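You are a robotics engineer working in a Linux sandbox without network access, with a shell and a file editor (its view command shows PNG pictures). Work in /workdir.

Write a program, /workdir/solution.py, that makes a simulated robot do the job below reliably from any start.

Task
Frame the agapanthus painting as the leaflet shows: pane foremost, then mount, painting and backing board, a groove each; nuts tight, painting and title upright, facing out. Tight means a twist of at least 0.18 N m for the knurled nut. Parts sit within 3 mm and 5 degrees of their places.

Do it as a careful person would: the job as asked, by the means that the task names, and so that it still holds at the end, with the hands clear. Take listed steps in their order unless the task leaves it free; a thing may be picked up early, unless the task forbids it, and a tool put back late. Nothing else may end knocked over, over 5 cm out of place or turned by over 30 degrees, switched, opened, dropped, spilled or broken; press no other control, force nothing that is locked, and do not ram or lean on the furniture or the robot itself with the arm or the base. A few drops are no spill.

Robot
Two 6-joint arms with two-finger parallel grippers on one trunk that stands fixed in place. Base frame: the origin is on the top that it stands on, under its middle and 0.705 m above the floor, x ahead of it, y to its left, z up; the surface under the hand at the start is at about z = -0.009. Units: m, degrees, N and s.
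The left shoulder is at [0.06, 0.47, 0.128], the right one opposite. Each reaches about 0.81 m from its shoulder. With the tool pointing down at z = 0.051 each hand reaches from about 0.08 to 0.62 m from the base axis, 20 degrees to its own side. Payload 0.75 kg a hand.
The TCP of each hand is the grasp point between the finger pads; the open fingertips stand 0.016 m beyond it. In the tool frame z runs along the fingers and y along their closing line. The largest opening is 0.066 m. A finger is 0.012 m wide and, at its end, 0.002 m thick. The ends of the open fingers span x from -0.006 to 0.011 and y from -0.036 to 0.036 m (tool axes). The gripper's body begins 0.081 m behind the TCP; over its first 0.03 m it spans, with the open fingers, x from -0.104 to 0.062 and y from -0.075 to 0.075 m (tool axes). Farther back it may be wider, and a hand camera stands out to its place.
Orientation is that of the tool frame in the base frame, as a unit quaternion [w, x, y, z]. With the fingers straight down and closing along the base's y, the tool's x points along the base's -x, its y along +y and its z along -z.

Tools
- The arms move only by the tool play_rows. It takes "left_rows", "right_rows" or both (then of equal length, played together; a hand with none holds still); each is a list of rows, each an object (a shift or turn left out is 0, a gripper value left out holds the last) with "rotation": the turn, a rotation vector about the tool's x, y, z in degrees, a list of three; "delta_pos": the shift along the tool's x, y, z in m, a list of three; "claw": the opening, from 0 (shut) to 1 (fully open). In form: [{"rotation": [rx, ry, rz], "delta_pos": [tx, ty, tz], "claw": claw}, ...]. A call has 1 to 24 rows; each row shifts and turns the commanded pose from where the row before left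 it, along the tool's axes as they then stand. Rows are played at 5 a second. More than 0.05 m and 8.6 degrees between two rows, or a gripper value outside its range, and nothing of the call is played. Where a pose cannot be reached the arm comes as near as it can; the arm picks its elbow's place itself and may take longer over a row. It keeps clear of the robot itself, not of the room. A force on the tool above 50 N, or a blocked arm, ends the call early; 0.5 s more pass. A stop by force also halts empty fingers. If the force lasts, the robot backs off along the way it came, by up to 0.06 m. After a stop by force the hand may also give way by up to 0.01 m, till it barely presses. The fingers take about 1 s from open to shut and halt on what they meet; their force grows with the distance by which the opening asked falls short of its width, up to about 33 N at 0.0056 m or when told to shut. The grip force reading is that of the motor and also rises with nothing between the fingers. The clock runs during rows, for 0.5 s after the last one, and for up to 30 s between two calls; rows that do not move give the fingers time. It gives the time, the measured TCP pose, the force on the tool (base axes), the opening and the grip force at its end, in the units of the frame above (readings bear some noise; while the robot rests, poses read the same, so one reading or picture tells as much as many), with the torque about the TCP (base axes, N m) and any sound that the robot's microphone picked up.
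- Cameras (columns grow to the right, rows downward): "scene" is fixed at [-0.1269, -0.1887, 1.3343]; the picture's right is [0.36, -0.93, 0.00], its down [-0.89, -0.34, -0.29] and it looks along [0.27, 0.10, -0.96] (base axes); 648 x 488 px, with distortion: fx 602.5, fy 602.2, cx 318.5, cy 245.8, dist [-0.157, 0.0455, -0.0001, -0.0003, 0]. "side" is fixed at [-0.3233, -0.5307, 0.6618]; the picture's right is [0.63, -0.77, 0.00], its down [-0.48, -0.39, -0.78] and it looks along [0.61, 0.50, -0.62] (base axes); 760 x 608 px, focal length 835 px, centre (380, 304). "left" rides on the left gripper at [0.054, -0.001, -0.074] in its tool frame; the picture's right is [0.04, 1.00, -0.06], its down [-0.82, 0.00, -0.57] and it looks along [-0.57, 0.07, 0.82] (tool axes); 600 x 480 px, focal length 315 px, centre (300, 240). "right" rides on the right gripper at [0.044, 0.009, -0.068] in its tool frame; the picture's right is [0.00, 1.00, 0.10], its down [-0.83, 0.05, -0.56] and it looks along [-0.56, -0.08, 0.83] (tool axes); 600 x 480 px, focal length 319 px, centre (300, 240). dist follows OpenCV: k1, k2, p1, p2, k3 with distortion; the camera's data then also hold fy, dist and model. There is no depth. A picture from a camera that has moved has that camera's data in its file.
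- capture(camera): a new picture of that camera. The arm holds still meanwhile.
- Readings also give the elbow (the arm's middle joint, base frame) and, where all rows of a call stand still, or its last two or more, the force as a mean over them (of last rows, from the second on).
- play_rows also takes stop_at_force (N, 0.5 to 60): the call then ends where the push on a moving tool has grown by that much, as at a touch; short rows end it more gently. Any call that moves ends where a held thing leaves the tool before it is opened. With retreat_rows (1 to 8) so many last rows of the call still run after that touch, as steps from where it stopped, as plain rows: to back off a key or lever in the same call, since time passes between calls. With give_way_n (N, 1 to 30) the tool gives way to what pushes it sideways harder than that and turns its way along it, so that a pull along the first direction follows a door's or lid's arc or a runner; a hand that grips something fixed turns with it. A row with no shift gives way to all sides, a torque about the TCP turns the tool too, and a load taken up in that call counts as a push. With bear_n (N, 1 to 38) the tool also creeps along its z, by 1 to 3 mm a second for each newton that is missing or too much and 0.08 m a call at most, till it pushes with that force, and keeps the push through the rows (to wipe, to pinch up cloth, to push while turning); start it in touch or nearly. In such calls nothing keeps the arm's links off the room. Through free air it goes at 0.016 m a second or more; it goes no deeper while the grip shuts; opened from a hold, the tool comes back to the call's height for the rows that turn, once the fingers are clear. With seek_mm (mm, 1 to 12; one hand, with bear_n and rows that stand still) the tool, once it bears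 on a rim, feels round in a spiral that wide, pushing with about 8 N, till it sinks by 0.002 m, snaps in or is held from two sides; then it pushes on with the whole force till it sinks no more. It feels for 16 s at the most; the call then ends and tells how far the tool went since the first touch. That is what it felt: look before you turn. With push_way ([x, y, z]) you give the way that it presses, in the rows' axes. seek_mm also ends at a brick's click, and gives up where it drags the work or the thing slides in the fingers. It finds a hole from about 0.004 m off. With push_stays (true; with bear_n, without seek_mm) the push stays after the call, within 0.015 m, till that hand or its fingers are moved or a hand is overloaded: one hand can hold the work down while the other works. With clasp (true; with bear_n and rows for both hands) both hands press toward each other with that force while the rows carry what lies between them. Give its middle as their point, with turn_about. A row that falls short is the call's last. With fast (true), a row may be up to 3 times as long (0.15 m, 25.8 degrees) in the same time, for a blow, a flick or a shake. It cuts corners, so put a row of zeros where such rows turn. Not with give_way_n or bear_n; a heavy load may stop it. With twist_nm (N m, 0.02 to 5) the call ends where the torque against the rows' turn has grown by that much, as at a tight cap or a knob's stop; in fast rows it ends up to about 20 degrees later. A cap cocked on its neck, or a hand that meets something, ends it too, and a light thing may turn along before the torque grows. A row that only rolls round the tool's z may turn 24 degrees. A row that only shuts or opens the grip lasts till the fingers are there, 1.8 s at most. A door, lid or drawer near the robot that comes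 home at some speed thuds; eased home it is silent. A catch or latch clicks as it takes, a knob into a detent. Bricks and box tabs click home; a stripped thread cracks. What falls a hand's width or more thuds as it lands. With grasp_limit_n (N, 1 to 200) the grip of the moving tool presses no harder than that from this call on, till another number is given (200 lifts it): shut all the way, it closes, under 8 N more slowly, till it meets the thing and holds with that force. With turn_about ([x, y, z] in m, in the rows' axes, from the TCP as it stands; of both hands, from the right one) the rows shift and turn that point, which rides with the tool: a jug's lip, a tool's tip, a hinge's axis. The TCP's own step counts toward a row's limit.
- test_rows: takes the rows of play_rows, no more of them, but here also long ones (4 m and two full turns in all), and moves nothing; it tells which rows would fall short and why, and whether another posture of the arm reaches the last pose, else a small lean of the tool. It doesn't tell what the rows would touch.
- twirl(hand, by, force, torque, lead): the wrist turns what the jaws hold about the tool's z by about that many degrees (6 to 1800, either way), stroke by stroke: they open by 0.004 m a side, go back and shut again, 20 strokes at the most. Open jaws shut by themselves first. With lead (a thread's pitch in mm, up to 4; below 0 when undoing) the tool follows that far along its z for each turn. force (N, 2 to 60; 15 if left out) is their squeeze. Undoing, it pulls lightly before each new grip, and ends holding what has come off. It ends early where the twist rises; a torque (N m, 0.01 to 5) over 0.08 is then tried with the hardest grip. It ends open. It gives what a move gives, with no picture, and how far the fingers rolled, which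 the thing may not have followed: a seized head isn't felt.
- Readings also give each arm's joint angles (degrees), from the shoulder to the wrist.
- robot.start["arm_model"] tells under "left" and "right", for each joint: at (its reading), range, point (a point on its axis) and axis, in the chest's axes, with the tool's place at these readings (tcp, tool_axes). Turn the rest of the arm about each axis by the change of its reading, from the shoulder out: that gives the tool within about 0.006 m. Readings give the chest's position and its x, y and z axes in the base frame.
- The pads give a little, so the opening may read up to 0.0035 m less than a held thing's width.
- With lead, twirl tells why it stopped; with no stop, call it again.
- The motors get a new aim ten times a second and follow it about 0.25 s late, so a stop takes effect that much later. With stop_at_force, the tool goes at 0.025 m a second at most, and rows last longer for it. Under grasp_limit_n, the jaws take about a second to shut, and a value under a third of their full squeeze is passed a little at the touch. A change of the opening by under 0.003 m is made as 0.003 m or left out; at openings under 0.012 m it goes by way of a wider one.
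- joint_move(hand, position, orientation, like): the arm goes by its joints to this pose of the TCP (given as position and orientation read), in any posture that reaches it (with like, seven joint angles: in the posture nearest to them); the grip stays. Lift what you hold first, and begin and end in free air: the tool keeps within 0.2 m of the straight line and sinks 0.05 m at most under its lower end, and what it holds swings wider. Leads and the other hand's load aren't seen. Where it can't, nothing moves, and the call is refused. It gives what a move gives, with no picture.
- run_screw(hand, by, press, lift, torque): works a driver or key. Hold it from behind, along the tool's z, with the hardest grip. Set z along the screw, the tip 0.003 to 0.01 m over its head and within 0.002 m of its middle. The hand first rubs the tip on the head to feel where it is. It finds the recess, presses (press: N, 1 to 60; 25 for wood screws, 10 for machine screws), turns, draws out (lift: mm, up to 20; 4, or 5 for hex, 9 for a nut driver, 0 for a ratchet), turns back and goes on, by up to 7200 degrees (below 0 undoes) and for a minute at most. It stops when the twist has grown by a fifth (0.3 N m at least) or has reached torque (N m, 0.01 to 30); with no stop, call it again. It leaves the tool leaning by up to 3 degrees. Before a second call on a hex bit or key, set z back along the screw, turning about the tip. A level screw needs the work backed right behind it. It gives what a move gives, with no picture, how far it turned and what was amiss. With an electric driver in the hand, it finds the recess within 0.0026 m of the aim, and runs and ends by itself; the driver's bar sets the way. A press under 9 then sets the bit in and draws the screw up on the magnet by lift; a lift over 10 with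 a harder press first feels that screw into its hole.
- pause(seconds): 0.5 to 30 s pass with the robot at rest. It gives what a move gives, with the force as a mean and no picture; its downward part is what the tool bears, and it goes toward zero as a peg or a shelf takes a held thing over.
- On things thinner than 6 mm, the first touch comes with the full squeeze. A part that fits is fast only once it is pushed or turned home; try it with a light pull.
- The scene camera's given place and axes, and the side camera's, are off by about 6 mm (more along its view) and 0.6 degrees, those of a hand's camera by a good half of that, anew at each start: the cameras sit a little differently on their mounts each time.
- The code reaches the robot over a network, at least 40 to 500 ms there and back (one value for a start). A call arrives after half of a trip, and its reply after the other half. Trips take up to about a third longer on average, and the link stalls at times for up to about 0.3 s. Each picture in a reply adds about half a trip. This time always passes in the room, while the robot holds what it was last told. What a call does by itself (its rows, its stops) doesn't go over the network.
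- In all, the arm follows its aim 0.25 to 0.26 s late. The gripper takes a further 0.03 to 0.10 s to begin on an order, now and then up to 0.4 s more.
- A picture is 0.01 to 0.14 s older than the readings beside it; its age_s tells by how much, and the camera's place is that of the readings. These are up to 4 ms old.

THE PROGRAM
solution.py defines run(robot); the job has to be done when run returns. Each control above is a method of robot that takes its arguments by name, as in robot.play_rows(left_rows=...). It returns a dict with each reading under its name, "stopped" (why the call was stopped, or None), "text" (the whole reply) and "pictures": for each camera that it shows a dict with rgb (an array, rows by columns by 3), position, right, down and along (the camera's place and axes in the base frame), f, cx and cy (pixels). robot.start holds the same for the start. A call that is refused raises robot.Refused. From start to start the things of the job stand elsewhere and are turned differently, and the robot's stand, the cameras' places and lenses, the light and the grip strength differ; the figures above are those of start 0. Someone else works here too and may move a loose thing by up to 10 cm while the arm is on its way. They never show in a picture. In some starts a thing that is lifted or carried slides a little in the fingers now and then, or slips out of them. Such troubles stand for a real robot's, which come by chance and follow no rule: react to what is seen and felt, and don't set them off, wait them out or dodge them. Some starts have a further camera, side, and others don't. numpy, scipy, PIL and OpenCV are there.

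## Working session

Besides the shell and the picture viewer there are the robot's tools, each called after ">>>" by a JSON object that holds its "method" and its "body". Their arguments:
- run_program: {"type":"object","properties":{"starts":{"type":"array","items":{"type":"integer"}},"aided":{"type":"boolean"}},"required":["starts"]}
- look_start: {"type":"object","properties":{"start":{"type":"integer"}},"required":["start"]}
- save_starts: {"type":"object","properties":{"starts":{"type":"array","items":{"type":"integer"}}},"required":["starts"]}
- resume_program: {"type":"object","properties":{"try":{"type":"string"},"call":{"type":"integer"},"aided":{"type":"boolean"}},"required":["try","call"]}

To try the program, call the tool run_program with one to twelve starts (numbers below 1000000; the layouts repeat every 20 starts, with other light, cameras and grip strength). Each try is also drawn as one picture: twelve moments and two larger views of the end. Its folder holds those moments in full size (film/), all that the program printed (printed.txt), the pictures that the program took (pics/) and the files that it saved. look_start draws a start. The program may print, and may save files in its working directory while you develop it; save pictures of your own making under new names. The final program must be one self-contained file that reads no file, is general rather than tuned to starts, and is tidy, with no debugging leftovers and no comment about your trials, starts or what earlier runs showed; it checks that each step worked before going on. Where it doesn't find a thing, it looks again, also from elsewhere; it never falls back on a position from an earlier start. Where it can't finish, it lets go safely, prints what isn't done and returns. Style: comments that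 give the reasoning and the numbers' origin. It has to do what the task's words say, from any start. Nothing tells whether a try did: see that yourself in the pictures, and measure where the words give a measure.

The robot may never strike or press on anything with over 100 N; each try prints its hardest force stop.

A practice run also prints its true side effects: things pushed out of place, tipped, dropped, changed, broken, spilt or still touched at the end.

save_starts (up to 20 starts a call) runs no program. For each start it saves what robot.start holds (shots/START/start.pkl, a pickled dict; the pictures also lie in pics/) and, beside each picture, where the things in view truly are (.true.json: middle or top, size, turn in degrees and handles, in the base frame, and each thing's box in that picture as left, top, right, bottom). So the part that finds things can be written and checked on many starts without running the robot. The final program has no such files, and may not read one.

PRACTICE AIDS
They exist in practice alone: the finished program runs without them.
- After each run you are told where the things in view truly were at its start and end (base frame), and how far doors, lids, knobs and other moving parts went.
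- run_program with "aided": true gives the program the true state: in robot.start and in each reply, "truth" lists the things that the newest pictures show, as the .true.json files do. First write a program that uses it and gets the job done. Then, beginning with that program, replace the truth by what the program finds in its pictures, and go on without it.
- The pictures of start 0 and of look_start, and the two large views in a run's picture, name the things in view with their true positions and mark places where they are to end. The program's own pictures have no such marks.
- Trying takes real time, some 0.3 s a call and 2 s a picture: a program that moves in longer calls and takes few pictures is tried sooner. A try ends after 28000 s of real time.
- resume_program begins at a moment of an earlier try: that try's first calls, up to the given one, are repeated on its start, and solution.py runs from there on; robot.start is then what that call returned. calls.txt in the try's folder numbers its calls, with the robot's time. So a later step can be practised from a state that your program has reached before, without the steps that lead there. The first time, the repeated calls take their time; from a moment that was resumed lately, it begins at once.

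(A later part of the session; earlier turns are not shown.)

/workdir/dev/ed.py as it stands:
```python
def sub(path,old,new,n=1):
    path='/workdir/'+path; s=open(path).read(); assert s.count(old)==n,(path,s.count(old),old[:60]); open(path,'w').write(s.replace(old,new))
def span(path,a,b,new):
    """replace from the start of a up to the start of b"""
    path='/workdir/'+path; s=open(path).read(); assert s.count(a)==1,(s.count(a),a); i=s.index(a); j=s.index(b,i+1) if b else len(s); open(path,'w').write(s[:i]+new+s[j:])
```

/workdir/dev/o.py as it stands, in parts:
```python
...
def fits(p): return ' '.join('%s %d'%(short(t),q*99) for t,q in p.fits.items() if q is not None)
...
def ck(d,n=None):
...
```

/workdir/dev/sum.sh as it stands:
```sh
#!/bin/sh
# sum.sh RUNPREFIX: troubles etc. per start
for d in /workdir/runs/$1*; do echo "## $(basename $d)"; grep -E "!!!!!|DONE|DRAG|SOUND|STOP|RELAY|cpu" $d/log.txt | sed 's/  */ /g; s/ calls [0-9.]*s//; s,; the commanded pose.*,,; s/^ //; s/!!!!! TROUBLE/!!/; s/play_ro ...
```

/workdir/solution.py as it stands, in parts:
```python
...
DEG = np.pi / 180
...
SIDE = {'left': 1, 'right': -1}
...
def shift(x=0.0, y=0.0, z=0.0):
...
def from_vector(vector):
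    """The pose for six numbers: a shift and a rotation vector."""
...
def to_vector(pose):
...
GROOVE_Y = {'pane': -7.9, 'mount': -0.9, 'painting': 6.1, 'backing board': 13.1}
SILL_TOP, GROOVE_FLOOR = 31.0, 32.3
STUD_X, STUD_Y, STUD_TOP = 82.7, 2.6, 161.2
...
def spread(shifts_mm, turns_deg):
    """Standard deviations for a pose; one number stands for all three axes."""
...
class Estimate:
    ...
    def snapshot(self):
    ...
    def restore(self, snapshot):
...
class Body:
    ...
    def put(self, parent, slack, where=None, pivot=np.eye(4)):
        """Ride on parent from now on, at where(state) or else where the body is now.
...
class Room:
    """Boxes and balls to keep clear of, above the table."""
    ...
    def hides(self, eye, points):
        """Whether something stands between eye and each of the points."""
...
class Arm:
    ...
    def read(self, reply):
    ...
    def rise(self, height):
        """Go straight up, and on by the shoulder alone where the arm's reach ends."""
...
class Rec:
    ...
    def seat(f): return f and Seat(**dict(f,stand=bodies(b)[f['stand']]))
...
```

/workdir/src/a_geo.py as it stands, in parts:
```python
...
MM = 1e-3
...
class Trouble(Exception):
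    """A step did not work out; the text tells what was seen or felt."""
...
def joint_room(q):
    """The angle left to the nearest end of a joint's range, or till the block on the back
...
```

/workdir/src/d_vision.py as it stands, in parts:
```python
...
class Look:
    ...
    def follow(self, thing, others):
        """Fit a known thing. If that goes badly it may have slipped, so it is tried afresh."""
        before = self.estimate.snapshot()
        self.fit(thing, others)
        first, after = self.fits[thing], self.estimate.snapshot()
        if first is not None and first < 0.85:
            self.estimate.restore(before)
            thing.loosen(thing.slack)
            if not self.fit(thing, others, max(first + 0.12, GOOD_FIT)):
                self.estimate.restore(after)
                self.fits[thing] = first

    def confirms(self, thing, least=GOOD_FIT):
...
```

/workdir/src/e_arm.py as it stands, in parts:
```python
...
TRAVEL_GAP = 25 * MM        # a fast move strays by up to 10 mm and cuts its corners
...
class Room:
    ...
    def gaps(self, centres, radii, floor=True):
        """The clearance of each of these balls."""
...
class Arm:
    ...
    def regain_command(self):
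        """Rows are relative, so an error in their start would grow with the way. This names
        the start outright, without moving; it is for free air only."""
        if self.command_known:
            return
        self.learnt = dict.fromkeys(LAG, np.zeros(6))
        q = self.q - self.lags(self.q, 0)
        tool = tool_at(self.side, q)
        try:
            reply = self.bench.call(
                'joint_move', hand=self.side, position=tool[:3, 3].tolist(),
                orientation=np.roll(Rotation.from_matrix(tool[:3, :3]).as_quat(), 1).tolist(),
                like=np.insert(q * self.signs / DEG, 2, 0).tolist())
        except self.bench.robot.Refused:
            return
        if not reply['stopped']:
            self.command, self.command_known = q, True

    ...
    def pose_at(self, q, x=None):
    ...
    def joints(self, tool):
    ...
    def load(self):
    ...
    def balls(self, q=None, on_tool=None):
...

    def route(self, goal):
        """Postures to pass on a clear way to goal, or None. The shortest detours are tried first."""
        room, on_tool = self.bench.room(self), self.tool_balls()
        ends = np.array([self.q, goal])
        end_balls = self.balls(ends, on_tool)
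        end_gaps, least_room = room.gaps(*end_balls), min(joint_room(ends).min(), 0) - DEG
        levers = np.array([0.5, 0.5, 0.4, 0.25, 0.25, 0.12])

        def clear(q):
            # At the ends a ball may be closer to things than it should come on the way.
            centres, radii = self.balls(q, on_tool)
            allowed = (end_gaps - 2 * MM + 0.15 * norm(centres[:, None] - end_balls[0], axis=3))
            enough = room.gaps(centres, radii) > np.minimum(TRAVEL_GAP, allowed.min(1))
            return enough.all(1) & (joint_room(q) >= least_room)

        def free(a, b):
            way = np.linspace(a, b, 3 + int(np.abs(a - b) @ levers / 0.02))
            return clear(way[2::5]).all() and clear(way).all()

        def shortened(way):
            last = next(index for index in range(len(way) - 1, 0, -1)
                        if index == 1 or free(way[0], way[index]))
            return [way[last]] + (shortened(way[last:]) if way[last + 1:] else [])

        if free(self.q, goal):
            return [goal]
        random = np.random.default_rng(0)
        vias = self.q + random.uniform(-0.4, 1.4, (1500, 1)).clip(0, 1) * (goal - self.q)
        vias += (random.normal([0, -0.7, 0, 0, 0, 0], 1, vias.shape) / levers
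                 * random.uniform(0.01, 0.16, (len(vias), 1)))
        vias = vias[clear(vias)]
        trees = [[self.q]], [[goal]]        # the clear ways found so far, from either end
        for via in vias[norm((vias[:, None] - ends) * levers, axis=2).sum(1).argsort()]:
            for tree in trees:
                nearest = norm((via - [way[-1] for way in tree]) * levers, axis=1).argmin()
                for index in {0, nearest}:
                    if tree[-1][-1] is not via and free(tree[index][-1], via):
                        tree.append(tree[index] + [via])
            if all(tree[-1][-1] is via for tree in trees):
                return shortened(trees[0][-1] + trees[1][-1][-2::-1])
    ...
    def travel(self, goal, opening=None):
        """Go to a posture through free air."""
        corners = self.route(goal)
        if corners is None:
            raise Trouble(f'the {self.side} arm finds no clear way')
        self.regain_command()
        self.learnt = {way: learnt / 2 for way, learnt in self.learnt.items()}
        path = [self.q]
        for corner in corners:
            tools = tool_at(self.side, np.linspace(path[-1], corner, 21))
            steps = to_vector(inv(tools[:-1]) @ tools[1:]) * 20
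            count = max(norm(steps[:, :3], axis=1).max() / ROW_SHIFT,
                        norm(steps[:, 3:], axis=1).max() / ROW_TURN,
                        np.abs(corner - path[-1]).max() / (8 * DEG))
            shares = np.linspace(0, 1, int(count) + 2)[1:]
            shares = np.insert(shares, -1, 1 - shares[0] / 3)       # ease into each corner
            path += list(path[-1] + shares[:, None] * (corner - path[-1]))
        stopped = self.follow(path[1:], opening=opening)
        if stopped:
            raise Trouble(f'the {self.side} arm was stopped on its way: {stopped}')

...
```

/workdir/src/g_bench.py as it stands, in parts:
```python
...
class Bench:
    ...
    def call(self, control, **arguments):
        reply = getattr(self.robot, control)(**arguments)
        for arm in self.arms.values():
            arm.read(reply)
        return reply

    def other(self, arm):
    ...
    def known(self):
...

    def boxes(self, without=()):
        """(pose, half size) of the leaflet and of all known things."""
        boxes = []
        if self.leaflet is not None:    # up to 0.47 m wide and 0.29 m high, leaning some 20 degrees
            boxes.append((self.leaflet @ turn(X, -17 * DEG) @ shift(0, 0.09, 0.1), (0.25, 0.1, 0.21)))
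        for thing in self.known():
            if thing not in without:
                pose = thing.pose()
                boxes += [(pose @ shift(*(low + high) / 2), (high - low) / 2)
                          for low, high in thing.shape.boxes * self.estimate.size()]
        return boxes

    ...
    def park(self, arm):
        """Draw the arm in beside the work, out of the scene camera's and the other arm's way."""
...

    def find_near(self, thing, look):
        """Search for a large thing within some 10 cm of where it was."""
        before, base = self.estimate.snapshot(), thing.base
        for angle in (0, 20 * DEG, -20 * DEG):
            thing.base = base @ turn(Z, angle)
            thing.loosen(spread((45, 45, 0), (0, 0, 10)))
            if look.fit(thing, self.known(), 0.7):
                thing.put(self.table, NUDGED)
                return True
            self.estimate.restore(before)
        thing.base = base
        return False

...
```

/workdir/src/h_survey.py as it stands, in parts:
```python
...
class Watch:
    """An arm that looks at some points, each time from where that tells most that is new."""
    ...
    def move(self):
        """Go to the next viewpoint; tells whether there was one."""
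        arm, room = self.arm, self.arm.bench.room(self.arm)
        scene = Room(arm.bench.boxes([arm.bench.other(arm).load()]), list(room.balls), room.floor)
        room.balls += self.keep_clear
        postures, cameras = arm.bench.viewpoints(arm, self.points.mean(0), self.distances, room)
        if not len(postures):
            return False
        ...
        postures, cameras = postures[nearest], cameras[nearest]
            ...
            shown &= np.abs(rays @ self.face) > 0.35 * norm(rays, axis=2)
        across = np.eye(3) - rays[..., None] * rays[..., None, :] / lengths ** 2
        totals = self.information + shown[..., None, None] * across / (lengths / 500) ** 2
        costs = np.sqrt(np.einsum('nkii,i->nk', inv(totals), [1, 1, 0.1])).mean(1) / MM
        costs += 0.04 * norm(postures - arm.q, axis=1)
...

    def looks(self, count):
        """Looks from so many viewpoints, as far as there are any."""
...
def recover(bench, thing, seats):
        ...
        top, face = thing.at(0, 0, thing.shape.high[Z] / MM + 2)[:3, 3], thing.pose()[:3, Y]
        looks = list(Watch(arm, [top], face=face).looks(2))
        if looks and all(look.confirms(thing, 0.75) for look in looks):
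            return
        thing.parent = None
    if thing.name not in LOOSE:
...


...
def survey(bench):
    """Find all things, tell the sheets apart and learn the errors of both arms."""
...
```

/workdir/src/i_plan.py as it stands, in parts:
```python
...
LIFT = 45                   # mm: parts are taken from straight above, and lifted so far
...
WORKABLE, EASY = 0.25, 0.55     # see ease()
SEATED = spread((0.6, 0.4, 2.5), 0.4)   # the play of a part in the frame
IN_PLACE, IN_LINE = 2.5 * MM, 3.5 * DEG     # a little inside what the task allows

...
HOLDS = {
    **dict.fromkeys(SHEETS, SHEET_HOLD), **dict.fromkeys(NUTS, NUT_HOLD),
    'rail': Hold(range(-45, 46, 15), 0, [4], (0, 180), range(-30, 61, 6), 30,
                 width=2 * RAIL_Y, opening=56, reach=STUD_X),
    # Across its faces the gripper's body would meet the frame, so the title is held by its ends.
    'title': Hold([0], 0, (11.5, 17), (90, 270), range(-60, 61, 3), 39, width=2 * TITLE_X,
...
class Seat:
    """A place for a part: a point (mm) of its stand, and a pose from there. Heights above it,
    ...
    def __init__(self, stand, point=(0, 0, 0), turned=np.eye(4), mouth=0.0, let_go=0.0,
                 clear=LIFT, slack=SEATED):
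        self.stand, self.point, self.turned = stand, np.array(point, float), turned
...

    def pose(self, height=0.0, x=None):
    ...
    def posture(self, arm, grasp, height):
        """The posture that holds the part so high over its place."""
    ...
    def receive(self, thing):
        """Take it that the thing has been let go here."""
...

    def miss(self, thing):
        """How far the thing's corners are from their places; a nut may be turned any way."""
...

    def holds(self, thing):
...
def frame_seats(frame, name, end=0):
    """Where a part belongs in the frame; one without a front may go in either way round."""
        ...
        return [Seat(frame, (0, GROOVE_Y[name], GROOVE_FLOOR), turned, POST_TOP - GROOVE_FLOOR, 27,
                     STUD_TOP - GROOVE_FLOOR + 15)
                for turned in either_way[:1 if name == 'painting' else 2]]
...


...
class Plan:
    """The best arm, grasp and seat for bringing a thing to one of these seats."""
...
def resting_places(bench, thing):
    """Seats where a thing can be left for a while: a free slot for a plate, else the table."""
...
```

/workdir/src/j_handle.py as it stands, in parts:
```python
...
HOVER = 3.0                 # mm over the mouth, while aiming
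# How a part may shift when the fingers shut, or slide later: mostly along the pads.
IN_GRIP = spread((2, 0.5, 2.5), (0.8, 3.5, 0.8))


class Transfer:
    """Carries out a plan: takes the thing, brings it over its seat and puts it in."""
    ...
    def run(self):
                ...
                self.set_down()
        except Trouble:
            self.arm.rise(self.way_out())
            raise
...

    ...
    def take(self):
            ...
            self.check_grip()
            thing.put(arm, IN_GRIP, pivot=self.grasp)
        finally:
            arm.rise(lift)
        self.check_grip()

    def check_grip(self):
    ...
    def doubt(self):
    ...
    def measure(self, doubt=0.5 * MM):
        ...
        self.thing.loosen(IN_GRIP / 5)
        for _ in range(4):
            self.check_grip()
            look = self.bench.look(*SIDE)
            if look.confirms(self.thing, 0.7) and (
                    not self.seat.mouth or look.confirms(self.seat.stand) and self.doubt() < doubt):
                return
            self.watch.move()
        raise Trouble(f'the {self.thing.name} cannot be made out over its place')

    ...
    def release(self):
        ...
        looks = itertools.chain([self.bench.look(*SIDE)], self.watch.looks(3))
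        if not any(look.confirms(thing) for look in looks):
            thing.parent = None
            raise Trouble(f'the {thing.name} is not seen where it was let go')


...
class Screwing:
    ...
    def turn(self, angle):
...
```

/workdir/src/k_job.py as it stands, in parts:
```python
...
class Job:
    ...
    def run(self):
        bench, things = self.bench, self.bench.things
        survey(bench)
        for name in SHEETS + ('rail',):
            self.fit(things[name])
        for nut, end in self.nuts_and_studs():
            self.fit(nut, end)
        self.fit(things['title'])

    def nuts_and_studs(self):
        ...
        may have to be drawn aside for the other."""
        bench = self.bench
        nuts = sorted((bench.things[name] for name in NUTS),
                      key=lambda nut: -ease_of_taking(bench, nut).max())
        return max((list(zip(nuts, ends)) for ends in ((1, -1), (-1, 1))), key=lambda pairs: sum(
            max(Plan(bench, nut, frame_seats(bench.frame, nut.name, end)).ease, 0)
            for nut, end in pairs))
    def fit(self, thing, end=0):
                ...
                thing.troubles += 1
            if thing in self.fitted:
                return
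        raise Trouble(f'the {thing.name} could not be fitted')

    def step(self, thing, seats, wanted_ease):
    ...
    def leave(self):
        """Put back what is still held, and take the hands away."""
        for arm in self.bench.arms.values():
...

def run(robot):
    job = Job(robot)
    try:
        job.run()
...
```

```bash
cd /workdir && cat > /tmp/e.py <<'E'
exec(open('/workdir/dev/ed.py').read())
# A
sub('src/j_handle.py','''# How a part may shift when the fingers shut, or slide later: mostly along the pads.
IN_GRIP = spread((2, 0.5, 2.5), (0.8, 3.5, 0.8))
''','''# The pads centre a part and square it to themselves; it shifts and turns along them only.
ALONG_PADS = np.array([1, 0, 1, 0, 1, 0])
IN_GRIP = spread((2, 0.3, 2.5), (0.3, 3.5, 0.3))
''')
sub('src/j_handle.py','''            thing.put(arm, IN_GRIP, pivot=self.grasp)
        finally:
            arm.rise(lift)
        self.check_grip()
''','''            thing.put(arm, IN_GRIP, self.gripped, self.grasp)
        finally:
            arm.rise(lift)
        self.check_grip()

    def gripped(self, x):
        tool = self.arm.pose(x)
        offset = to_vector(inv(tool) @ self.thing.pose(x) @ self.grasp) * ALONG_PADS
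        return tool @ from_vector(offset) @ inv(self.grasp)
''')
# J
sub('src/j_handle.py','''        for _ in range(4):
            self.check_grip()
            look = self.bench.look(*SIDE)
            if look.confirms(self.thing, 0.7) and (
                    not self.seat.mouth or look.confirms(self.seat.stand) and self.doubt() < doubt):
                return
''','''        for leniency in (1, 1.1, 1.2, 1.27):
            self.check_grip()
            look = self.bench.look(*SIDE)
            sure = look.confirms(self.seat.stand) and self.doubt() < doubt * leniency ** 2
            if look.confirms(self.thing, 0.7 / leniency) and (sure or not self.seat.mouth):
                return
''')
# B
sub('src/j_handle.py','''        if not any(look.confirms(thing) for look in looks):
            thing.parent = None
''','''        if not any(self.bench.find_in(thing, look, seat.and_neighbours()) for look in looks):
            thing.parent = None
''')
sub('src/g_bench.py','''    def find_near(self, thing, look):''','''    def find_in(self, thing, look, seats):
        """Put a thing in the one of these seats where most of its edges show, and tell whether
        that is enough. Between sheets, a wrong seat finds half of them by chance."""
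        if len(seats) > 1:
            before = self.estimate.snapshot()

            def attempt(seat):
                self.estimate.restore(before)
                seat.receive(thing)
                return look.fits[thing] if look.fit(thing, self.known()) else 0

            attempt(max(seats, key=attempt))
        return look.confirms(thing)

    def find_near(self, thing, look):''')
sub('src/i_plan.py','''SEATED = spread((0.6, 0.4, 2.5), 0.4)   # the play of a part in the frame
''','''IN_GROOVE = spread((0.6, 0.4, 0.5), 0.3)    # a sheet's play in the frame
ON_STUD = spread((0.6, 0.4, 2.5), 0.4)      # the rail or a nut may also stick above its place
''')
sub('src/i_plan.py','clear=LIFT, slack=SEATED','clear=LIFT, slack=ON_STUD')
sub('src/i_plan.py','''                     STUD_TOP - GROOVE_FLOOR + 15)''','''                     STUD_TOP - GROOVE_FLOOR + 15, IN_GROOVE)''')
sub('src/i_plan.py','''    def miss(self, thing):''','''    def and_neighbours(self):
        """This seat, and the free grooves that a sheet meant for it might have got into."""
        behind = [y for y in GROOVE_Y.values() if y > self.point[Y] and self.slack is IN_GROOVE]
        return [self] + [Seat(self.stand, (0, y, GROOVE_FLOOR), self.turned, slack=IN_GROOVE)
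                         for y in behind]

    def miss(self, thing):''')
sub('src/h_survey.py','''        looks = list(Watch(arm, [top], face=face).looks(2))
        if looks and all(look.confirms(thing, 0.75) for look in looks):
            return
''','''        seen = [bench.find_in(thing, look, seat.and_neighbours()) and look.confirms(thing, 0.7)
                for look in Watch(arm, [top], face=face).looks(2)]
        if seen and all(seen):
            return
''')
sub('src/d_vision.py',"        if first is not None and first < 0.85:","        if first is not None and first < 0.85 and np.any(thing.slack):")
sub('src/k_job.py','''            if thing in self.fitted:
                return
''','''            if thing in self.fitted:
                thing.slack = np.zeros(6)       # from now on it only moves with the frame
                return
''')
# C
sub('src/g_bench.py','''    def boxes(self, without=()):
        """(pose, half size) of the leaflet and of all known things."""
        boxes = []
        if self.leaflet is not None:    # up to 0.47 m wide and 0.29 m high, leaning some 20 degrees
            boxes.append((self.leaflet @ turn(X, -17 * DEG) @ shift(0, 0.09, 0.1), (0.25, 0.1, 0.21)))
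''','''    def boxes(self, without=()):
        """(pose, half size) of the leaflet and of all known things."""
        boxes = []
        if self.leaflet is not None:    # up to 0.47 m wide and 0.29 m high, leaning some 20 degrees
            middle = self.leaflet @ turn(X, -17 * DEG) @ shift(0, 0.09, 0.1)
            boxes.append((middle, (0.25, 0.1, 0.21)))
''')
sub('src/h_survey.py','''        across = np.eye(3) - rays[..., None] * rays[..., None, :] / lengths ** 2
        totals = self.information + shown[..., None, None] * across / (lengths / 500) ** 2
''','''        # Before the leaflet's print, edges are easily mistaken.
        leaflet = Room(arm.bench.boxes(arm.bench.known()), [], -1)
        worth = shown * np.where([leaflet.hides(eye, eye + 9 * (self.points - eye))
                                  for eye in cameras[:, :3, 3]], 0.4, 1)
        across = np.eye(3) - rays[..., None] * rays[..., None, :] / lengths ** 2
        totals = self.information + worth[..., None, None] * across / (lengths / 500) ** 2
''')
# D
sub('src/k_job.py','''        bench = self.bench
        if bench.frame.parent is None:
''','''        bench = self.bench
        if isinstance(thing.parent, Arm) and not thing.parent.holds(HOLDS[thing.name].width):
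            thing.parent = None
        if bench.frame.parent is None:
''')
E
python3 /tmp/e.py && grep -n "SEATED" src/*.py dev/*.py; ./mk.sh t_all; python3 -m pyflakes solution.py 2>&1 | head; cat mk.sh
```

```text
python3.13: No module named pyflakes
#!/bin/sh
cd /workdir; cat src/[a-z]_*.py > solution.py
[ -n "$1" ] && cat dev/hook.py dev/$1.py >> solution.py
python3 -m py_compile solution.py
```

```bash
cd /workdir && cat > /tmp/e.py <<'E'
exec(open('/workdir/dev/ed.py').read())
sub('src/g_bench.py','''        reply = getattr(self.robot, control)(**arguments)
''','''        try:
            reply = getattr(self.robot, control)(**arguments)
        except self.robot.Refused as refusal:
            raise Trouble(f'{control} was refused: {refusal}') from refusal
''')
sub('src/e_arm.py','''        except self.bench.robot.Refused:
''','''        except Trouble:
''')
sub('src/k_job.py','''        survey(bench)
        for name''','''        try:
            survey(bench)
        except Trouble as trouble:
            print(f'Looking again, for {trouble}')
            survey(bench)
        for name''')
span('src/k_job.py','''        """Put back what is still held''','''

def run(robot)''','''        """Put down what is still held, and take the hands away."""
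        bench = self.bench
        for arm in 3 * sorted(bench.arms.values(), key=lambda arm: arm.load() is not None):
            try:
                if arm.load():
                    Transfer(Plan(bench, arm.load(), resting_places(bench, arm.load()))).run()
                bench.park(arm)
            except Trouble as trouble:
                print(trouble)
''')
E
python3 /tmp/e.py && ./mk.sh t_all && cat dev/t_all.py
```

```text
(no output)
```

>>> {"method": "run_program", "body": {"starts": [149,151,152,153,154,155,156,157,158,159,168], "aided": true}}

```text
start 149: the program ran to its end; ended at 1302 s after 650 calls; force stops 0; side effects: none; picture: runs/033_start149/film.png
truly, at the start (base frame, m): standing frame middle [0.351, 0.026, 0.079], turned -96.0 degrees; acrylic pane middle [0.303, 0.276, 0.055], turned -87.0 degrees; blue window mount middle [0.329, -0.207, 0.055], turned -87.0 degrees; agapanthus painting middle [0.393, 0.28, 0.055], turned -87.0 degrees; backing board middle [0.416, -0.203, 0.055], turned -87.0 degrees; top rail middle [0.216, 0.055, 0.005], turned 53.0 degrees; title plate middle [0.257, -0.21, 0.012], turned -87.0 degrees; knurled nut middle [0.451, 0.284, 0.005], turned 162.0 degrees; knurled nut middle [0.193, -0.282, 0.005], turned -141.0 degrees; framing leaflet middle [0.622, 0.104, 0.132], turned -91.0 degrees
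truly, at the end (base frame, m): standing frame middle [0.354, 0.035, 0.079], turned -94.0 degrees; acrylic pane middle [0.346, 0.036, 0.083], turned -94.0 degrees; blue window mount middle [0.353, 0.034, 0.083], turned -94.0 degrees; agapanthus painting middle [0.361, 0.034, 0.083], turned -95.0 degrees; backing board middle [0.368, 0.034, 0.083], turned -95.0 degrees; top rail middle [0.358, 0.034, 0.141], turned 85.0 degrees; title plate middle [0.323, 0.037, 0.022], turned -95.0 degrees; knurled nut middle [0.363, 0.117, 0.16], turned 44.0 degrees; knurled nut middle [0.35, -0.048, 0.16], turned 93.0 degrees
The painting is framed.

start 151: the program ran to its end; ended at 1096 s after 547 calls; force stops 0; side effects: none; picture: runs/033_start151/film.png
truly, at the start (base frame, m): standing frame middle [0.42, 0.03, 0.084], turned -85.0 degrees; acrylic pane middle [0.419, -0.191, 0.059], turned -85.0 degrees; blue window mount middle [0.334, -0.199, 0.06], turned -85.0 degrees; agapanthus painting middle [0.377, 0.294, 0.059], turned -85.0 degrees; backing board middle [0.288, 0.286, 0.059], turned -85.0 degrees; top rail middle [0.171, 0.018, 0.008], turned -161.0 degrees; title plate middle [0.265, -0.205, 0.015], turned -85.0 degrees; knurled nut middle [0.232, 0.139, 0.008], turned -132.0 degrees; knurled nut middle [0.176, -0.294, 0.008], turned -117.0 degrees; framing leaflet middle [0.623, 0.082, 0.134], turned -90.0 degrees
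truly, at the end (base frame, m): standing frame middle [0.316, -0.033, 0.084], turned -177.0 degrees; acrylic pane middle [0.316, -0.026, 0.088], turned -177.0 degrees; blue window mount middle [0.316, -0.033, 0.088], turned -177.0 degrees; agapanthus painting middle [0.317, -0.039, 0.088], turned -177.0 degrees; backing board middle [0.317, -0.047, 0.088], turned -177.0 degrees; top rail middle [0.316, -0.036, 0.149], turned -177.0 degrees; title plate middle [0.265, -0.205, 0.015], turned -85.0 degrees; knurled nut middle [0.232, 0.139, 0.008], turned -132.0 degrees; knurled nut middle [0.233, -0.04, 0.168], turned 20.0 degrees
first nut: the first nut is not seen where it was
first nut: the right arm was stopped while lifting: stopped in row 9 (right hand): the held thing left the tool; the commanded pose is now the measured one
first nut: the frame is not seen where it was
first nut: the frame is not seen where it was
first nut: the frame is not seen where it was
first nut: the frame is not seen where it was
first nut: the frame is not seen where it was
Stopped: the first nut could not be fitted
Not done: first nut, second nut, title

start 152: the program ran to its end; ended at 1332 s after 736 calls; force stops 0; side effects: none; picture: runs/033_start152/film.png
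truly, at the start (base frame, m): standing frame middle [0.342, 0.033, 0.065], turned -92.0 degrees; acrylic pane middle [0.247, 0.237, 0.044], turned -96.0 degrees; blue window mount middle [0.206, -0.18, 0.044], turned -96.0 degrees; agapanthus painting middle [0.332, 0.228, 0.044], turned -96.0 degrees; backing board middle [0.291, -0.189, 0.044], turned -96.0 degrees; top rail middle [0.099, 0.155, 0.0], turned 69.0 degrees; title plate middle [0.149, -0.175, 0.007], turned -96.0 degrees; knurled nut middle [0.145, -0.046, 0.0], turned -85.0 degrees; knurled nut middle [0.216, 0.081, 0.0], turned -100.0 degrees; framing leaflet middle [0.507, -0.097, 0.105], turned -86.0 degrees
truly, at the end (base frame, m): standing frame middle [0.345, 0.039, 0.065], turned -94.0 degrees; acrylic pane middle [0.337, 0.039, 0.069], turned -94.0 degrees; blue window mount middle [0.344, 0.039, 0.069], turned -94.0 degrees; agapanthus painting middle [0.351, 0.039, 0.069], turned -94.0 degrees; backing board middle [0.357, 0.038, 0.069], turned -94.0 degrees; top rail middle [0.348, 0.039, 0.12], turned 86.0 degrees; title plate middle [0.315, 0.041, 0.016], turned -94.0 degrees; knurled nut middle [0.352, 0.117, 0.137], turned 163.0 degrees; knurled nut middle [0.342, -0.04, 0.137], turned 147.0 degrees
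The painting is framed.

start 153: the program ran to its end; ended at 2202 s after 755 calls; force stops 0; side effects: none; picture: runs/033_start153/film.png
truly, at the start (base frame, m): standing frame middle [0.389, 0.049, 0.075], turned 63.0 degrees; acrylic pane middle [0.275, 0.279, 0.053], turned -85.0 degrees; blue window mount middle [0.314, -0.16, 0.053], turned -85.0 degrees; agapanthus painting middle [0.361, 0.287, 0.053], turned -85.0 degrees; backing board middle [0.398, -0.152, 0.053], turned -85.0 degrees; top rail middle [0.198, 0.072, 0.008], turned 80.0 degrees; title plate middle [0.253, -0.166, 0.015], turned -85.0 degrees; knurled nut middle [0.414, 0.26, 0.008], turned 172.0 degrees; knurled nut middle [0.134, -0.142, 0.008], turned 67.0 degrees; framing leaflet middle [0.586, 0.028, 0.128], turned -86.0 degrees
truly, at the end (base frame, m): standing frame middle [0.389, 0.05, 0.075], turned 63.0 degrees; acrylic pane middle [0.396, 0.046, 0.078], turned 63.0 degrees; blue window mount middle [0.39, 0.049, 0.078], turned -117.0 degrees; agapanthus painting middle [0.384, 0.052, 0.078], turned 63.0 degrees; backing board middle [0.378, 0.055, 0.078], turned -117.0 degrees; top rail middle [0.387, 0.05, 0.131], turned 63.0 degrees; title plate middle [0.253, -0.166, 0.015], turned -85.0 degrees; knurled nut middle [0.474, 0.142, 0.008], turned -48.0 degrees; knurled nut middle [0.134, -0.142, 0.008], turned 67.0 degrees
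rail: the rail is not seen where it was
first nut: the left arm was stopped on its way: stopped in row 8 (left hand): the held thing left the tool; the commanded pose is now the measured one
first nut: not to be seen: first nut
first nut: not to be seen: first nut
first nut: the first nut is not seen where it was
first nut: not to be seen: first nut
first nut: not to be seen: first nut
first nut: not to be seen: first nut
first nut: not to be seen: first nut
first nut: not to be seen: first nut
first nut: not to be seen: first nut
Stopped: the first nut could not be fitted
Not done: first nut, second nut, title

start 154: the program ran to its end; ended at 1309 s after 642 calls; force stops 0; side effects: none; picture: runs/033_start154/film.png
truly, at the start (base frame, m): standing frame middle [0.276, 0.073, 0.069], turned -89.0 degrees; acrylic pane middle [0.226, 0.274, 0.048], turned -88.0 degrees; blue window mount middle [0.242, -0.155, 0.048], turned -88.0 degrees; agapanthus painting middle [0.314, 0.277, 0.048], turned -88.0 degrees; backing board middle [0.325, -0.152, 0.048], turned -88.0 degrees; top rail middle [0.113, 0.247, 0.005], turned 115.0 degrees; title plate middle [0.181, -0.157, 0.011], turned -88.0 degrees; knurled nut middle [0.183, -0.057, 0.005], turned -166.0 degrees; knurled nut middle [0.371, -0.087, 0.005], turned -15.0 degrees; framing leaflet middle [0.547, 0.074, 0.126], turned -90.0 degrees
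truly, at the end (base frame, m): standing frame middle [0.279, 0.075, 0.069], turned -88.0 degrees; acrylic pane middle [0.272, 0.075, 0.073], turned -88.0 degrees; blue window mount middle [0.279, 0.075, 0.073], turned -88.0 degrees; agapanthus painting middle [0.285, 0.075, 0.073], turned -88.0 degrees; backing board middle [0.292, 0.076, 0.073], turned -88.0 degrees; top rail middle [0.281, 0.075, 0.123], turned 92.0 degrees; title plate middle [0.243, -0.157, 0.012], turned -88.0 degrees; knurled nut middle [0.279, 0.151, 0.139], turned -4.0 degrees; knurled nut middle [0.285, -0.002, 0.139], turned 127.0 degrees
title: the right arm finds no clear way
title: the right arm finds no clear way
title: the right arm finds no clear way
title: the right arm finds no clear way
title: the right arm finds no clear way
title: the right arm finds no clear way
title: the right arm finds no clear way
title: the right arm finds no clear way
title: the right arm finds no clear way
title: the right arm finds no clear way
Stopped: the title could not be fitted
Not done: title

start 155: the program ran to its end; ended at 1257 s after 637 calls; force stops 0; side effects: none; picture: runs/033_start155/film.png
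truly, at the start (base frame, m): standing frame middle [0.389, 0.117, 0.069], turned -112.0 degrees; acrylic pane middle [0.261, 0.369, 0.047], turned -94.0 degrees; blue window mount middle [0.226, -0.121, 0.047], turned -94.0 degrees; agapanthus painting middle [0.356, 0.362, 0.047], turned -94.0 degrees; backing board middle [0.315, -0.127, 0.047], turned -94.0 degrees; top rail middle [0.181, 0.085, 0.001], turned 96.0 degrees; title plate middle [0.155, -0.115, 0.007], turned -94.0 degrees; knurled nut middle [0.241, 0.187, 0.001], turned -178.0 degrees; knurled nut middle [0.117, 0.204, 0.001], turned 94.0 degrees; framing leaflet middle [0.601, 0.083, 0.124], turned -102.0 degrees
truly, at the end (base frame, m): standing frame middle [0.389, 0.107, 0.069], turned -88.0 degrees; acrylic pane middle [0.382, 0.107, 0.073], turned -88.0 degrees; blue window mount middle [0.388, 0.107, 0.073], turned -88.0 degrees; agapanthus painting middle [0.395, 0.108, 0.073], turned -88.0 degrees; backing board middle [0.402, 0.108, 0.073], turned -88.0 degrees; top rail middle [0.392, 0.108, 0.127], turned 92.0 degrees; title plate middle [0.358, 0.106, 0.017], turned -88.0 degrees; knurled nut middle [0.389, 0.19, 0.144], turned -101.0 degrees; knurled nut middle [0.395, 0.025, 0.144], turned 161.0 degrees
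backing board: the left arm does not come to where it is sent
The painting is framed.

start 156: the program ran to its end; ended at 1482 s after 857 calls; force stops 0; side effects: the hand isn't clear of frame glass; picture: runs/033_start156/film.png
truly, at the start (base frame, m): standing frame middle [0.329, 0.043, 0.065], turned -93.0 degrees; acrylic pane middle [0.284, 0.261, 0.044], turned -96.0 degrees; blue window mount middle [0.237, -0.171, 0.044], turned -96.0 degrees; agapanthus painting middle [0.377, 0.25, 0.044], turned -96.0 degrees; backing board middle [0.323, -0.181, 0.044], turned -96.0 degrees; top rail middle [0.158, 0.14, -0.001], turned -91.0 degrees; title plate middle [0.179, -0.165, 0.006], turned -96.0 degrees; knurled nut middle [0.416, 0.098, -0.001], turned 45.0 degrees; knurled nut middle [0.242, 0.072, -0.001], turned -23.0 degrees; framing leaflet middle [0.532, 0.033, 0.111], turned -96.0 degrees
truly, at the end (base frame, m): standing frame middle [0.291, 0.045, 0.065], turned -88.0 degrees; acrylic pane middle [0.283, 0.046, 0.069], turned -88.0 degrees; blue window mount middle [0.29, 0.045, 0.069], turned -87.0 degrees; agapanthus painting middle [0.297, 0.046, 0.069], turned -88.0 degrees; backing board middle [0.303, 0.046, 0.069], turned -88.0 degrees; top rail middle [0.293, 0.046, 0.121], turned -88.0 degrees; title plate middle [0.259, 0.044, 0.015], turned -88.0 degrees; knurled nut middle [0.29, 0.127, 0.138], turned -89.0 degrees; knurled nut middle [0.297, -0.036, 0.138], turned -145.0 degrees; framing leaflet middle [0.532, 0.033, 0.111], turned -96.0 degrees
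the right arm finds no clear way
the right arm finds no clear way
the right arm finds no clear way
The painting is framed.

start 157: the program ran to its end; ended at 1372 s after 672 calls; force stops 0; side effects: none; picture: runs/033_start157/film.png
truly, at the start (base frame, m): standing frame middle [0.172, 0.185, 0.063], turned -106.0 degrees; acrylic pane middle [0.292, 0.374, 0.043], turned -85.0 degrees; blue window mount middle [0.341, -0.107, 0.043], turned -85.0 degrees; agapanthus painting middle [0.379, 0.383, 0.043], turned -85.0 degrees; backing board middle [0.42, -0.1, 0.043], turned -85.0 degrees; top rail middle [0.35, 0.222, -0.001], turned -148.0 degrees; title plate middle [0.271, -0.114, 0.006], turned -85.0 degrees; knurled nut middle [0.383, 0.073, -0.001], turned 11.0 degrees; knurled nut middle [0.151, -0.174, -0.001], turned 147.0 degrees; framing leaflet middle [0.607, 0.118, 0.112], turned -93.0 degrees
truly, at the end (base frame, m): standing frame middle [0.244, 0.166, 0.063], turned -62.0 degrees; acrylic pane middle [0.237, 0.163, 0.067], turned -62.0 degrees; blue window mount middle [0.243, 0.166, 0.067], turned -62.0 degrees; agapanthus painting middle [0.248, 0.169, 0.067], turned -62.0 degrees; backing board middle [0.255, 0.172, 0.067], turned -62.0 degrees; top rail middle [0.245, 0.168, 0.118], turned -62.0 degrees; title plate middle [0.422, -0.101, 0.006], turned -85.0 degrees; knurled nut middle [0.211, 0.235, 0.134], turned 151.0 degrees; knurled nut middle [0.281, 0.1, 0.134], turned -75.0 degrees
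title: the right arm finds no clear way
title: the right arm finds no clear way
title: the right arm finds no clear way
title: the right arm finds no clear way
title: the right arm finds no clear way
title: the right arm finds no clear way
title: the right arm finds no clear way
title: the right arm finds no clear way
title: the right arm finds no clear way
Stopped: the title could not be fitted
Not done: title

start 158: the program ran to its end; ended at 1424 s after 663 calls; force stops 0; side effects: none; picture: runs/033_start158/film.png
truly, at the start (base frame, m): standing frame middle [0.423, 0.111, 0.067], turned -107.0 degrees; acrylic pane middle [0.333, 0.321, 0.045], turned -92.0 degrees; blue window mount middle [0.32, -0.169, 0.045], turned -92.0 degrees; agapanthus painting middle [0.426, 0.318, 0.045], turned -92.0 degrees; backing board middle [0.406, -0.171, 0.045], turned -92.0 degrees; top rail middle [0.308, 0.089, 0.0], turned -95.0 degrees; title plate middle [0.255, -0.167, 0.006], turned -92.0 degrees; knurled nut middle [0.257, 0.162, 0.0], turned -68.0 degrees; knurled nut middle [0.273, -0.032, 0.0], turned 102.0 degrees; framing leaflet middle [0.646, 0.13, 0.112], turned -90.0 degrees
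truly, at the end (base frame, m): standing frame middle [0.352, 0.033, 0.067], turned -98.0 degrees; acrylic pane middle [0.344, 0.034, 0.07], turned -98.0 degrees; blue window mount middle [0.351, 0.033, 0.07], turned -98.0 degrees; agapanthus painting middle [0.358, 0.032, 0.07], turned -98.0 degrees; backing board middle [0.365, 0.032, 0.07], turned -98.0 degrees; top rail middle [0.354, 0.033, 0.123], turned -98.0 degrees; title plate middle [0.321, 0.037, 0.016], turned -98.0 degrees; knurled nut middle [0.343, -0.047, 0.14], turned -12.0 degrees; knurled nut middle [0.366, 0.113, 0.14], turned 159.0 degrees
The painting is framed.

start 159: the program ran to its end; ended at 1553 s after 784 calls; force stops 0; side effects: none; picture: runs/033_start159/film.png
truly, at the start (base frame, m): standing frame middle [0.411, 0.086, 0.075], turned -121.0 degrees; acrylic pane middle [0.28, 0.351, 0.052], turned -84.0 degrees; blue window mount middle [0.339, -0.151, 0.052], turned -84.0 degrees; agapanthus painting middle [0.376, 0.362, 0.052], turned -84.0 degrees; backing board middle [0.429, -0.141, 0.052], turned -84.0 degrees; top rail middle [0.171, -0.073, 0.005], turned -118.0 degrees; title plate middle [0.271, -0.159, 0.012], turned -84.0 degrees; knurled nut middle [0.485, 0.444, 0.005], turned 15.0 degrees; knurled nut middle [0.246, 0.063, 0.005], turned 124.0 degrees; framing leaflet middle [0.643, 0.151, 0.139], turned -88.0 degrees
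truly, at the end (base frame, m): standing frame middle [0.373, 0.074, 0.075], turned -94.0 degrees; acrylic pane middle [0.364, 0.075, 0.079], turned -94.0 degrees; blue window mount middle [0.372, 0.075, 0.079], turned -94.0 degrees; agapanthus painting middle [0.379, 0.074, 0.079], turned -94.0 degrees; backing board middle [0.386, 0.074, 0.079], turned -94.0 degrees; top rail middle [0.376, 0.073, 0.134], turned -94.0 degrees; title plate middle [0.34, 0.076, 0.022], turned -94.0 degrees; knurled nut middle [0.369, -0.01, 0.152], turned -30.0 degrees; knurled nut middle [0.381, 0.158, 0.151], turned 102.0 degrees
The painting is framed.

start 168: the program ran to its end; ended at 737 s after 209 calls; force stops 0; side effects: none; picture: runs/033_start168/film.png
truly, at the start (base frame, m): standing frame middle [0.311, -0.055, 0.074], turned 110.0 degrees; acrylic pane middle [0.314, -0.309, 0.052], turned -90.0 degrees; blue window mount middle [0.234, -0.308, 0.052], turned -90.0 degrees; agapanthus painting middle [0.321, 0.146, 0.052], turned -90.0 degrees; backing board middle [0.233, 0.146, 0.052], turned -90.0 degrees; top rail middle [0.054, -0.125, 0.006], turned -3.0 degrees; title plate middle [0.167, -0.308, 0.013], turned -90.0 degrees; knurled nut middle [0.2, -0.117, 0.006], turned 110.0 degrees; knurled nut middle [0.08, -0.176, 0.006], turned 60.0 degrees; framing leaflet middle [0.523, -0.057, 0.117], turned -90.0 degrees
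truly, at the end (base frame, m): standing frame middle [0.311, -0.055, 0.074], turned 110.0 degrees; acrylic pane middle [0.317, -0.052, 0.078], turned -70.0 degrees; blue window mount middle [0.312, -0.055, 0.078], turned 110.0 degrees; agapanthus painting middle [0.306, -0.057, 0.078], turned 110.0 degrees; backing board middle [0.299, -0.059, 0.078], turned -69.0 degrees; top rail middle [0.001, -0.079, 0.006], turned -4.0 degrees; title plate middle [0.167, -0.308, 0.013], turned -90.0 degrees; knurled nut middle [0.2, -0.117, 0.006], turned 110.0 degrees; knurled nut middle [0.08, -0.176, 0.006], turned 60.0 degrees
rail: the rail is not seen where it was
rail: no hand can bring the rail to its place
rail: no hand can bring the rail to its place
rail: no hand can bring the rail to its place
rail: no hand can bring the rail to its place
rail: no hand can bring the rail to its place
rail: no hand can bring the rail to its place
rail: no hand can bring the rail to its place
rail: no hand can bring the rail to its place
rail: no hand can bring the rail to its place
Stopped: the rail could not be fitted
Not done: rail, first nut, second nut, title
```

```bash
cd /workdir && for s in 154 157; do echo "# $s"; grep -n "===== title" runs/033_start$s/log.txt | head -1; awk '/===== title/{p=1} p' runs/033_start$s/log.txt | grep -v "look\|settle\|nod" | head -22 | sed 's/  */ /g' | cut -c1-130 | awk '/!!!!!/{n++} n<1'; done; tail -8 runs/033_start156/log.txt | sed 's/  */ /g'| cut -c1-130
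```

```text
# 154
348:586  1167 ===== title
586 1167 ===== title
588 1176 travel l [ 25 -32 105 0 95 0] -> (2 calls 0.4s)
589 1176 __init__ PLAN title right ease 0.68 tilt 39 -> (0 calls 0.0s)
592 1188 travel r [ 92 5 127 -47 61 -61] -> (3 calls 0.0s)
600 1200 take w 50.8 -> (11 calls 0.7s)
601 1200 travel r [ 84 43 63 -40 72 -84] TROUBLE the right arm finds no clear way
# 157
345:589  1147 ===== title
589 1147 ===== title
591 1154 travel l [ 25 -32 105 0 95 0] -> (2 calls 0.0s)
594 1193 travel l [-82 19 81 7 96 27] -> (2 calls 0.8s)
612 1224 DRAG left (170 192 -108) to (240 170 -62) got (241 170 -62)
612 1224 ===== title
614 1234 travel l [ 25 -32 105 0 95 0] -> (2 calls 1.1s)
615 1234 __init__ PLAN title right ease 0.57 tilt 36 -> (0 calls 0.0s)
618 1247 travel r [ 77 12 116 -49 50 -79] -> (3 calls 0.0s)
625 1257 take w 50.4 -> (10 calls 0.7s)
626 1257 travel r [ 86 51 50 -36 62 -111] TROUBLE the right arm finds no clear way
855 1474 release [0.4 0.1 0.2 0.4 0.1 0. ] -> (4 calls 0.9s)
855 1474 ===== title
855 1474 DONE title miss 0.5
857 1482 travel l [ 25 -32 105 0 95 0] -> (2 calls 0.0s)
857 1482 travel r [-25 -32 105 0 95 0] TROUBLE the right arm finds no clear way
857 1482 travel r [-25 -32 105 0 95 0] TROUBLE the right arm finds no clear way
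857 1482 travel r [-25 -32 105 0 95 0] TROUBLE the right arm finds no clear way
857 1482 cpu 130
```

```bash
cd /workdir && cat > /tmp/a.py <<'E'
exec(open('/workdir/dev/o.py').read())
park=lambda a:np.array([25 * SIDE[a.side], -32, 105, 0, 95, 0]) * DEG
for d,n,g in(('033_start154',601,[84,43,63,-40,72,-84]),('033_start157',626,[86,51,50,-36,62,-111]),('033_start156',855,None)):
    b=ck(d,n); a=b.arms['right']; o=b.other(a); o.q=park(o)
    if g:
        P=Plan(b,b.things['title'],frame_seats(b.frame,'title')); g=P.seat.posture(a,P.grasp,P.seat.clear)
    else: g=park(a)
    room=b.room(a)
    for q in (a.q,g):
        c,r=a.balls(q); G=room.gaps(c,r); I=np.argsort(G)[:60]; I=I[G[I]<.025]
        print(d,np.round(q/DEG),'jr %.0f'%(joint_room(q)/DEG),[(int(i),round(G[i]/MM)) for i in I])
E
OMP_NUM_THREADS=1 python3 /tmp/a.py
```

```text
033_start154 [ 92.   4. 127. -46.  60. -61.] jr 38 []
033_start154 [ 84.  43.  63. -40.  72. -84.] jr 24 [(53, 16), (48, 16), (3, 16), (2, 17), (44, 17), (39, 17), (40, 18), (41, 18), (45, 18), (54, 18), (49, 18), (55, 18), (50, 18), (46, 18), (42, 19), (36, 19), (7, 20), (6, 20), (37, 20), (38, 20), (43, 20), (51, 21), (47, 21), (52, 21), (31, 21), (1, 22), (0, 22), (11, 24), (10, 24), (29, 25)]
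033_start157 [ 77.  12. 116. -49.  50. -80.] jr 38 []
033_start157 [  86.   51.   50.  -36.   62. -111.] jr 16 [(2, 13), (3, 14), (53, 15), (48, 15), (44, 16), (39, 16), (54, 16), (40, 16), (55, 16), (49, 16), (45, 16), (41, 16), (31, 16), (6, 16), (7, 17), (50, 17), (46, 17), (42, 18), (36, 18), (51, 19), (37, 19), (52, 19), (47, 19), (43, 19), (38, 19), (0, 19), (1, 19), (10, 21), (11, 21), (29, 21), (59, 24), (4, 24), (5, 24)]
033_start156 [ 84.  37.  72. -42.  69. -86.] jr 30 [(3, 19), (2, 19), (7, 22), (6, 23), (1, 24), (31, 24), (0, 25)]
033_start156 [-25. -32. 105.   0.  95.   0.] jr 28 []
```

```bash
cd /workdir && cat > /tmp/e.py <<'E'
exec(open('/workdir/dev/ed.py').read())
sub('src/e_arm.py','''        vias = vias[clear(vias)]
''','''        # Out of a tight place the tool gets best without turning.
        steps = from_vector(random.normal(size=(200, 1, 6)) * spread(50, 0))
        vias = np.vstack([vias, *self.joints(steps @ self.pose_at(ends))])
        vias = vias[clear(vias)]
''')
sub('src/e_arm.py','(1500, 1)','(1000, 1)')
E
python3 /tmp/e.py; cat > /tmp/a.py <<'E'
exec(open('/workdir/dev/o.py').read())
park=lambda a:np.array([25 * SIDE[a.side], -32, 105, 0, 95, 0]) * DEG
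for d,n,g in(('033_start154',601,[84,43,63,-40,72,-84]),('033_start157',626,[86,51,50,-36,62,-111]),('033_start156',855,None),('032_start146',None,None)):
    b=ck(d,n); a=b.arms['right']; o=b.other(a); o.q=park(o)
    if g:
        P=Plan(b,b.things['title'],frame_seats(b.frame,'title')); g=P.seat.posture(a,P.grasp,P.seat.clear)
    else: g=park(a)
    t=time.time(); r=a.route(g); print(time.time()-t, r and np.round(np.array([a.q]+r)/DEG).tolist())
E
OMP_NUM_THREADS=1 python3 /tmp/a.py
```

```text
Traceback (most recent call last):
  File "/tmp/a.py", line 8, in <module>
    t=time.time(); r=a.route(g); print(time.time()-t, r and np.round(np.array([a.q]+r)/DEG).tolist())
                     ~~~~~~~^^^
  File "<string>", line 982, in route
  File "<string>", line 54, in from_vector
  File "scipy/spatial/transform/_rotation.pyx", line 1280, in scipy.spatial.transform._rotation.Rotation.from_rotvec
ValueError: Expected `rot_vec` to have shape (3,) or (N, 3), got (200, 1, 3)
```

```bash
cd /workdir && python3 - <<'E'
exec(open('/workdir/dev/ed.py').read())
sub('src/e_arm.py','from_vector(random.normal(size=(200, 1, 6)) * spread(50, 0))','from_vector(random.normal(size=(200, 6)) * spread(50, 0))[:, None]')
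E
OMP_NUM_THREADS=1 python3 /tmp/a.py
```

```text
1.2824487686157227 [[92.0, 4.0, 127.0, -46.0, 60.0, -61.0], [85.0, 10.0, 103.0, -41.0, 69.0, -81.0], [81.0, 37.0, 64.0, -23.0, 74.0, -58.0], [83.0, 32.0, 51.0, -6.0, 68.0, -16.0], [84.0, 43.0, 63.0, -40.0, 72.0, -84.0]]
2.0436692237854004 None
3.568308115005493 None
2.3172452449798584 [[87.0, 62.0, 25.0, -36.0, 107.0, -73.0], [86.0, 56.0, 24.0, -20.0, 88.0, -49.0], [65.0, 15.0, 30.0, -11.0, 81.0, -55.0], [-25.0, -32.0, 105.0, 0.0, 95.0, 0.0]]
```

```bash
cd /workdir && python3 - <<'E'
exec(open('/workdir/dev/ed.py').read())
sub('src/e_arm.py','def route(self, goal):','def route(self, goal, gap=TRAVEL_GAP):')
sub('src/e_arm.py','np.minimum(TRAVEL_GAP, allowed.min(1))','np.minimum(gap, allowed.min(1))')
sub('src/e_arm.py','@ levers / 0.02))','@ levers / (0.8 * gap)))')
sub('src/e_arm.py','''        """Go to a posture through free air."""
        corners = self.route(goal)
        if corners is None:
            raise''','''        """Go to a posture through free air; where the way is narrow, more slowly."""
        for pace in (1, 0.55, 0.3):
            corners = self.route(goal, pace * TRAVEL_GAP)
            if corners:
                break
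        else:
            raise''')
sub('src/e_arm.py','int(count) + 2','int(count / pace) + 2')
E
sed -i 's/r=a.route(g);/r=a.route(g,.55*TRAVEL_GAP);/' /tmp/a.py; OMP_NUM_THREADS=1 python3 /tmp/a.py; sh dev/sum.sh 033_start151; sh dev/sum.sh 033_start153;  sh dev/sum.sh 033_start155; sh dev/sum.sh 033_start168 | head -3
```

```text
0.30118393898010254 [[92.0, 4.0, 127.0, -46.0, 60.0, -61.0], [85.0, 19.0, 99.0, -48.0, 72.0, -94.0], [85.0, 35.0, 73.0, -43.0, 76.0, -81.0], [84.0, 43.0, 63.0, -40.0, 72.0, -84.0]]
0.4705531597137451 [[77.0, 12.0, 116.0, -49.0, 50.0, -80.0], [80.0, 13.0, 102.0, -41.0, 51.0, -96.0], [87.0, 48.0, 49.0, -38.0, 62.0, -114.0], [86.0, 51.0, 50.0, -36.0, 62.0, -111.0]]
1.8665385246276855 [[84.0, 37.0, 72.0, -42.0, 69.0, -86.0], [83.0, 32.0, 68.0, -33.0, 71.0, -68.0], [82.0, 30.0, 69.0, -40.0, 76.0, -94.0], [75.0, 26.0, 72.0, -39.0, 73.0, -101.0], [-25.0, -32.0, 105.0, 0.0, 95.0, 0.0]]
3.1412994861602783 [[87.0, 62.0, 25.0, -36.0, 107.0, -73.0], [85.0, 53.0, 26.0, -27.0, 101.0, -75.0], [77.0, 36.0, 42.0, -3.0, 95.0, -37.0], [-25.0, -32.0, 105.0, 0.0, 95.0, 0.0]]
## 033_start151
pane:0.6@69 moun:1.0@115 pain:0.6@156 back:0.2@206 rail:0.9@286 
  310  DRAG left (415 27 -85) to (383 23 -96) got (382 23 -97)
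  319  !! the first nut is not seen where it was
  337  STOP in row 9 (right hand): the held thing left the tool
  337  !! the right arm was stopped while lifting: stopped in row 9 (right hand): the held thing left the tool
  483  !! the frame is not seen where it was
  487  !! the frame is not seen where it was
  511  !! the frame is not seen where it was
  515  !! the frame is not seen where it was
  520  !! the frame is not seen where it was
  544  DRAG right (462 -66 169) to (313 -37 -178) got (310 -37 -178)
  547  cpu 90
## 033_start153
pane:0.7@73 moun:0.7@115 pain:0.8@156 back:0.2@199 
  211  !! the rail is not seen where it was
rail:0.8@255 
  271  STOP in row 8 (left hand): the held thing left the tool
  271  !! the left arm was stopped on its way: stopped in row 8 (left hand): the held thing left the tool
  329  !! not to be seen: first nut
  387  !! not to be seen: first nut
  408  !! the first nut is not seen where it was
  465  !! not to be seen: first nut
  523  !! not to be seen: first nut
  581  !! not to be seen: first nut
  639  !! not to be seen: first nut
  697  !! not to be seen: first nut
  755  !! not to be seen: first nut
  755  cpu 140
## 033_start155
pane:0.7@65 moun:0.4@102 pain:0.8@159 
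  185  !! the left arm does not come to where it is sent
back:0.9@227 rail:1.0@264 firs:2.2@416 seco:0.2@572 
  593  DRAG left (387 111 -112) to (397 105 -85) got (391 104 -88)
titl:0.9@631 
  637  cpu 126
## 033_start168
pane:0.6@62 moun:0.3@100 pain:0.7@141 back:0.2@182 
  193  !! the rail is not seen where it was
```

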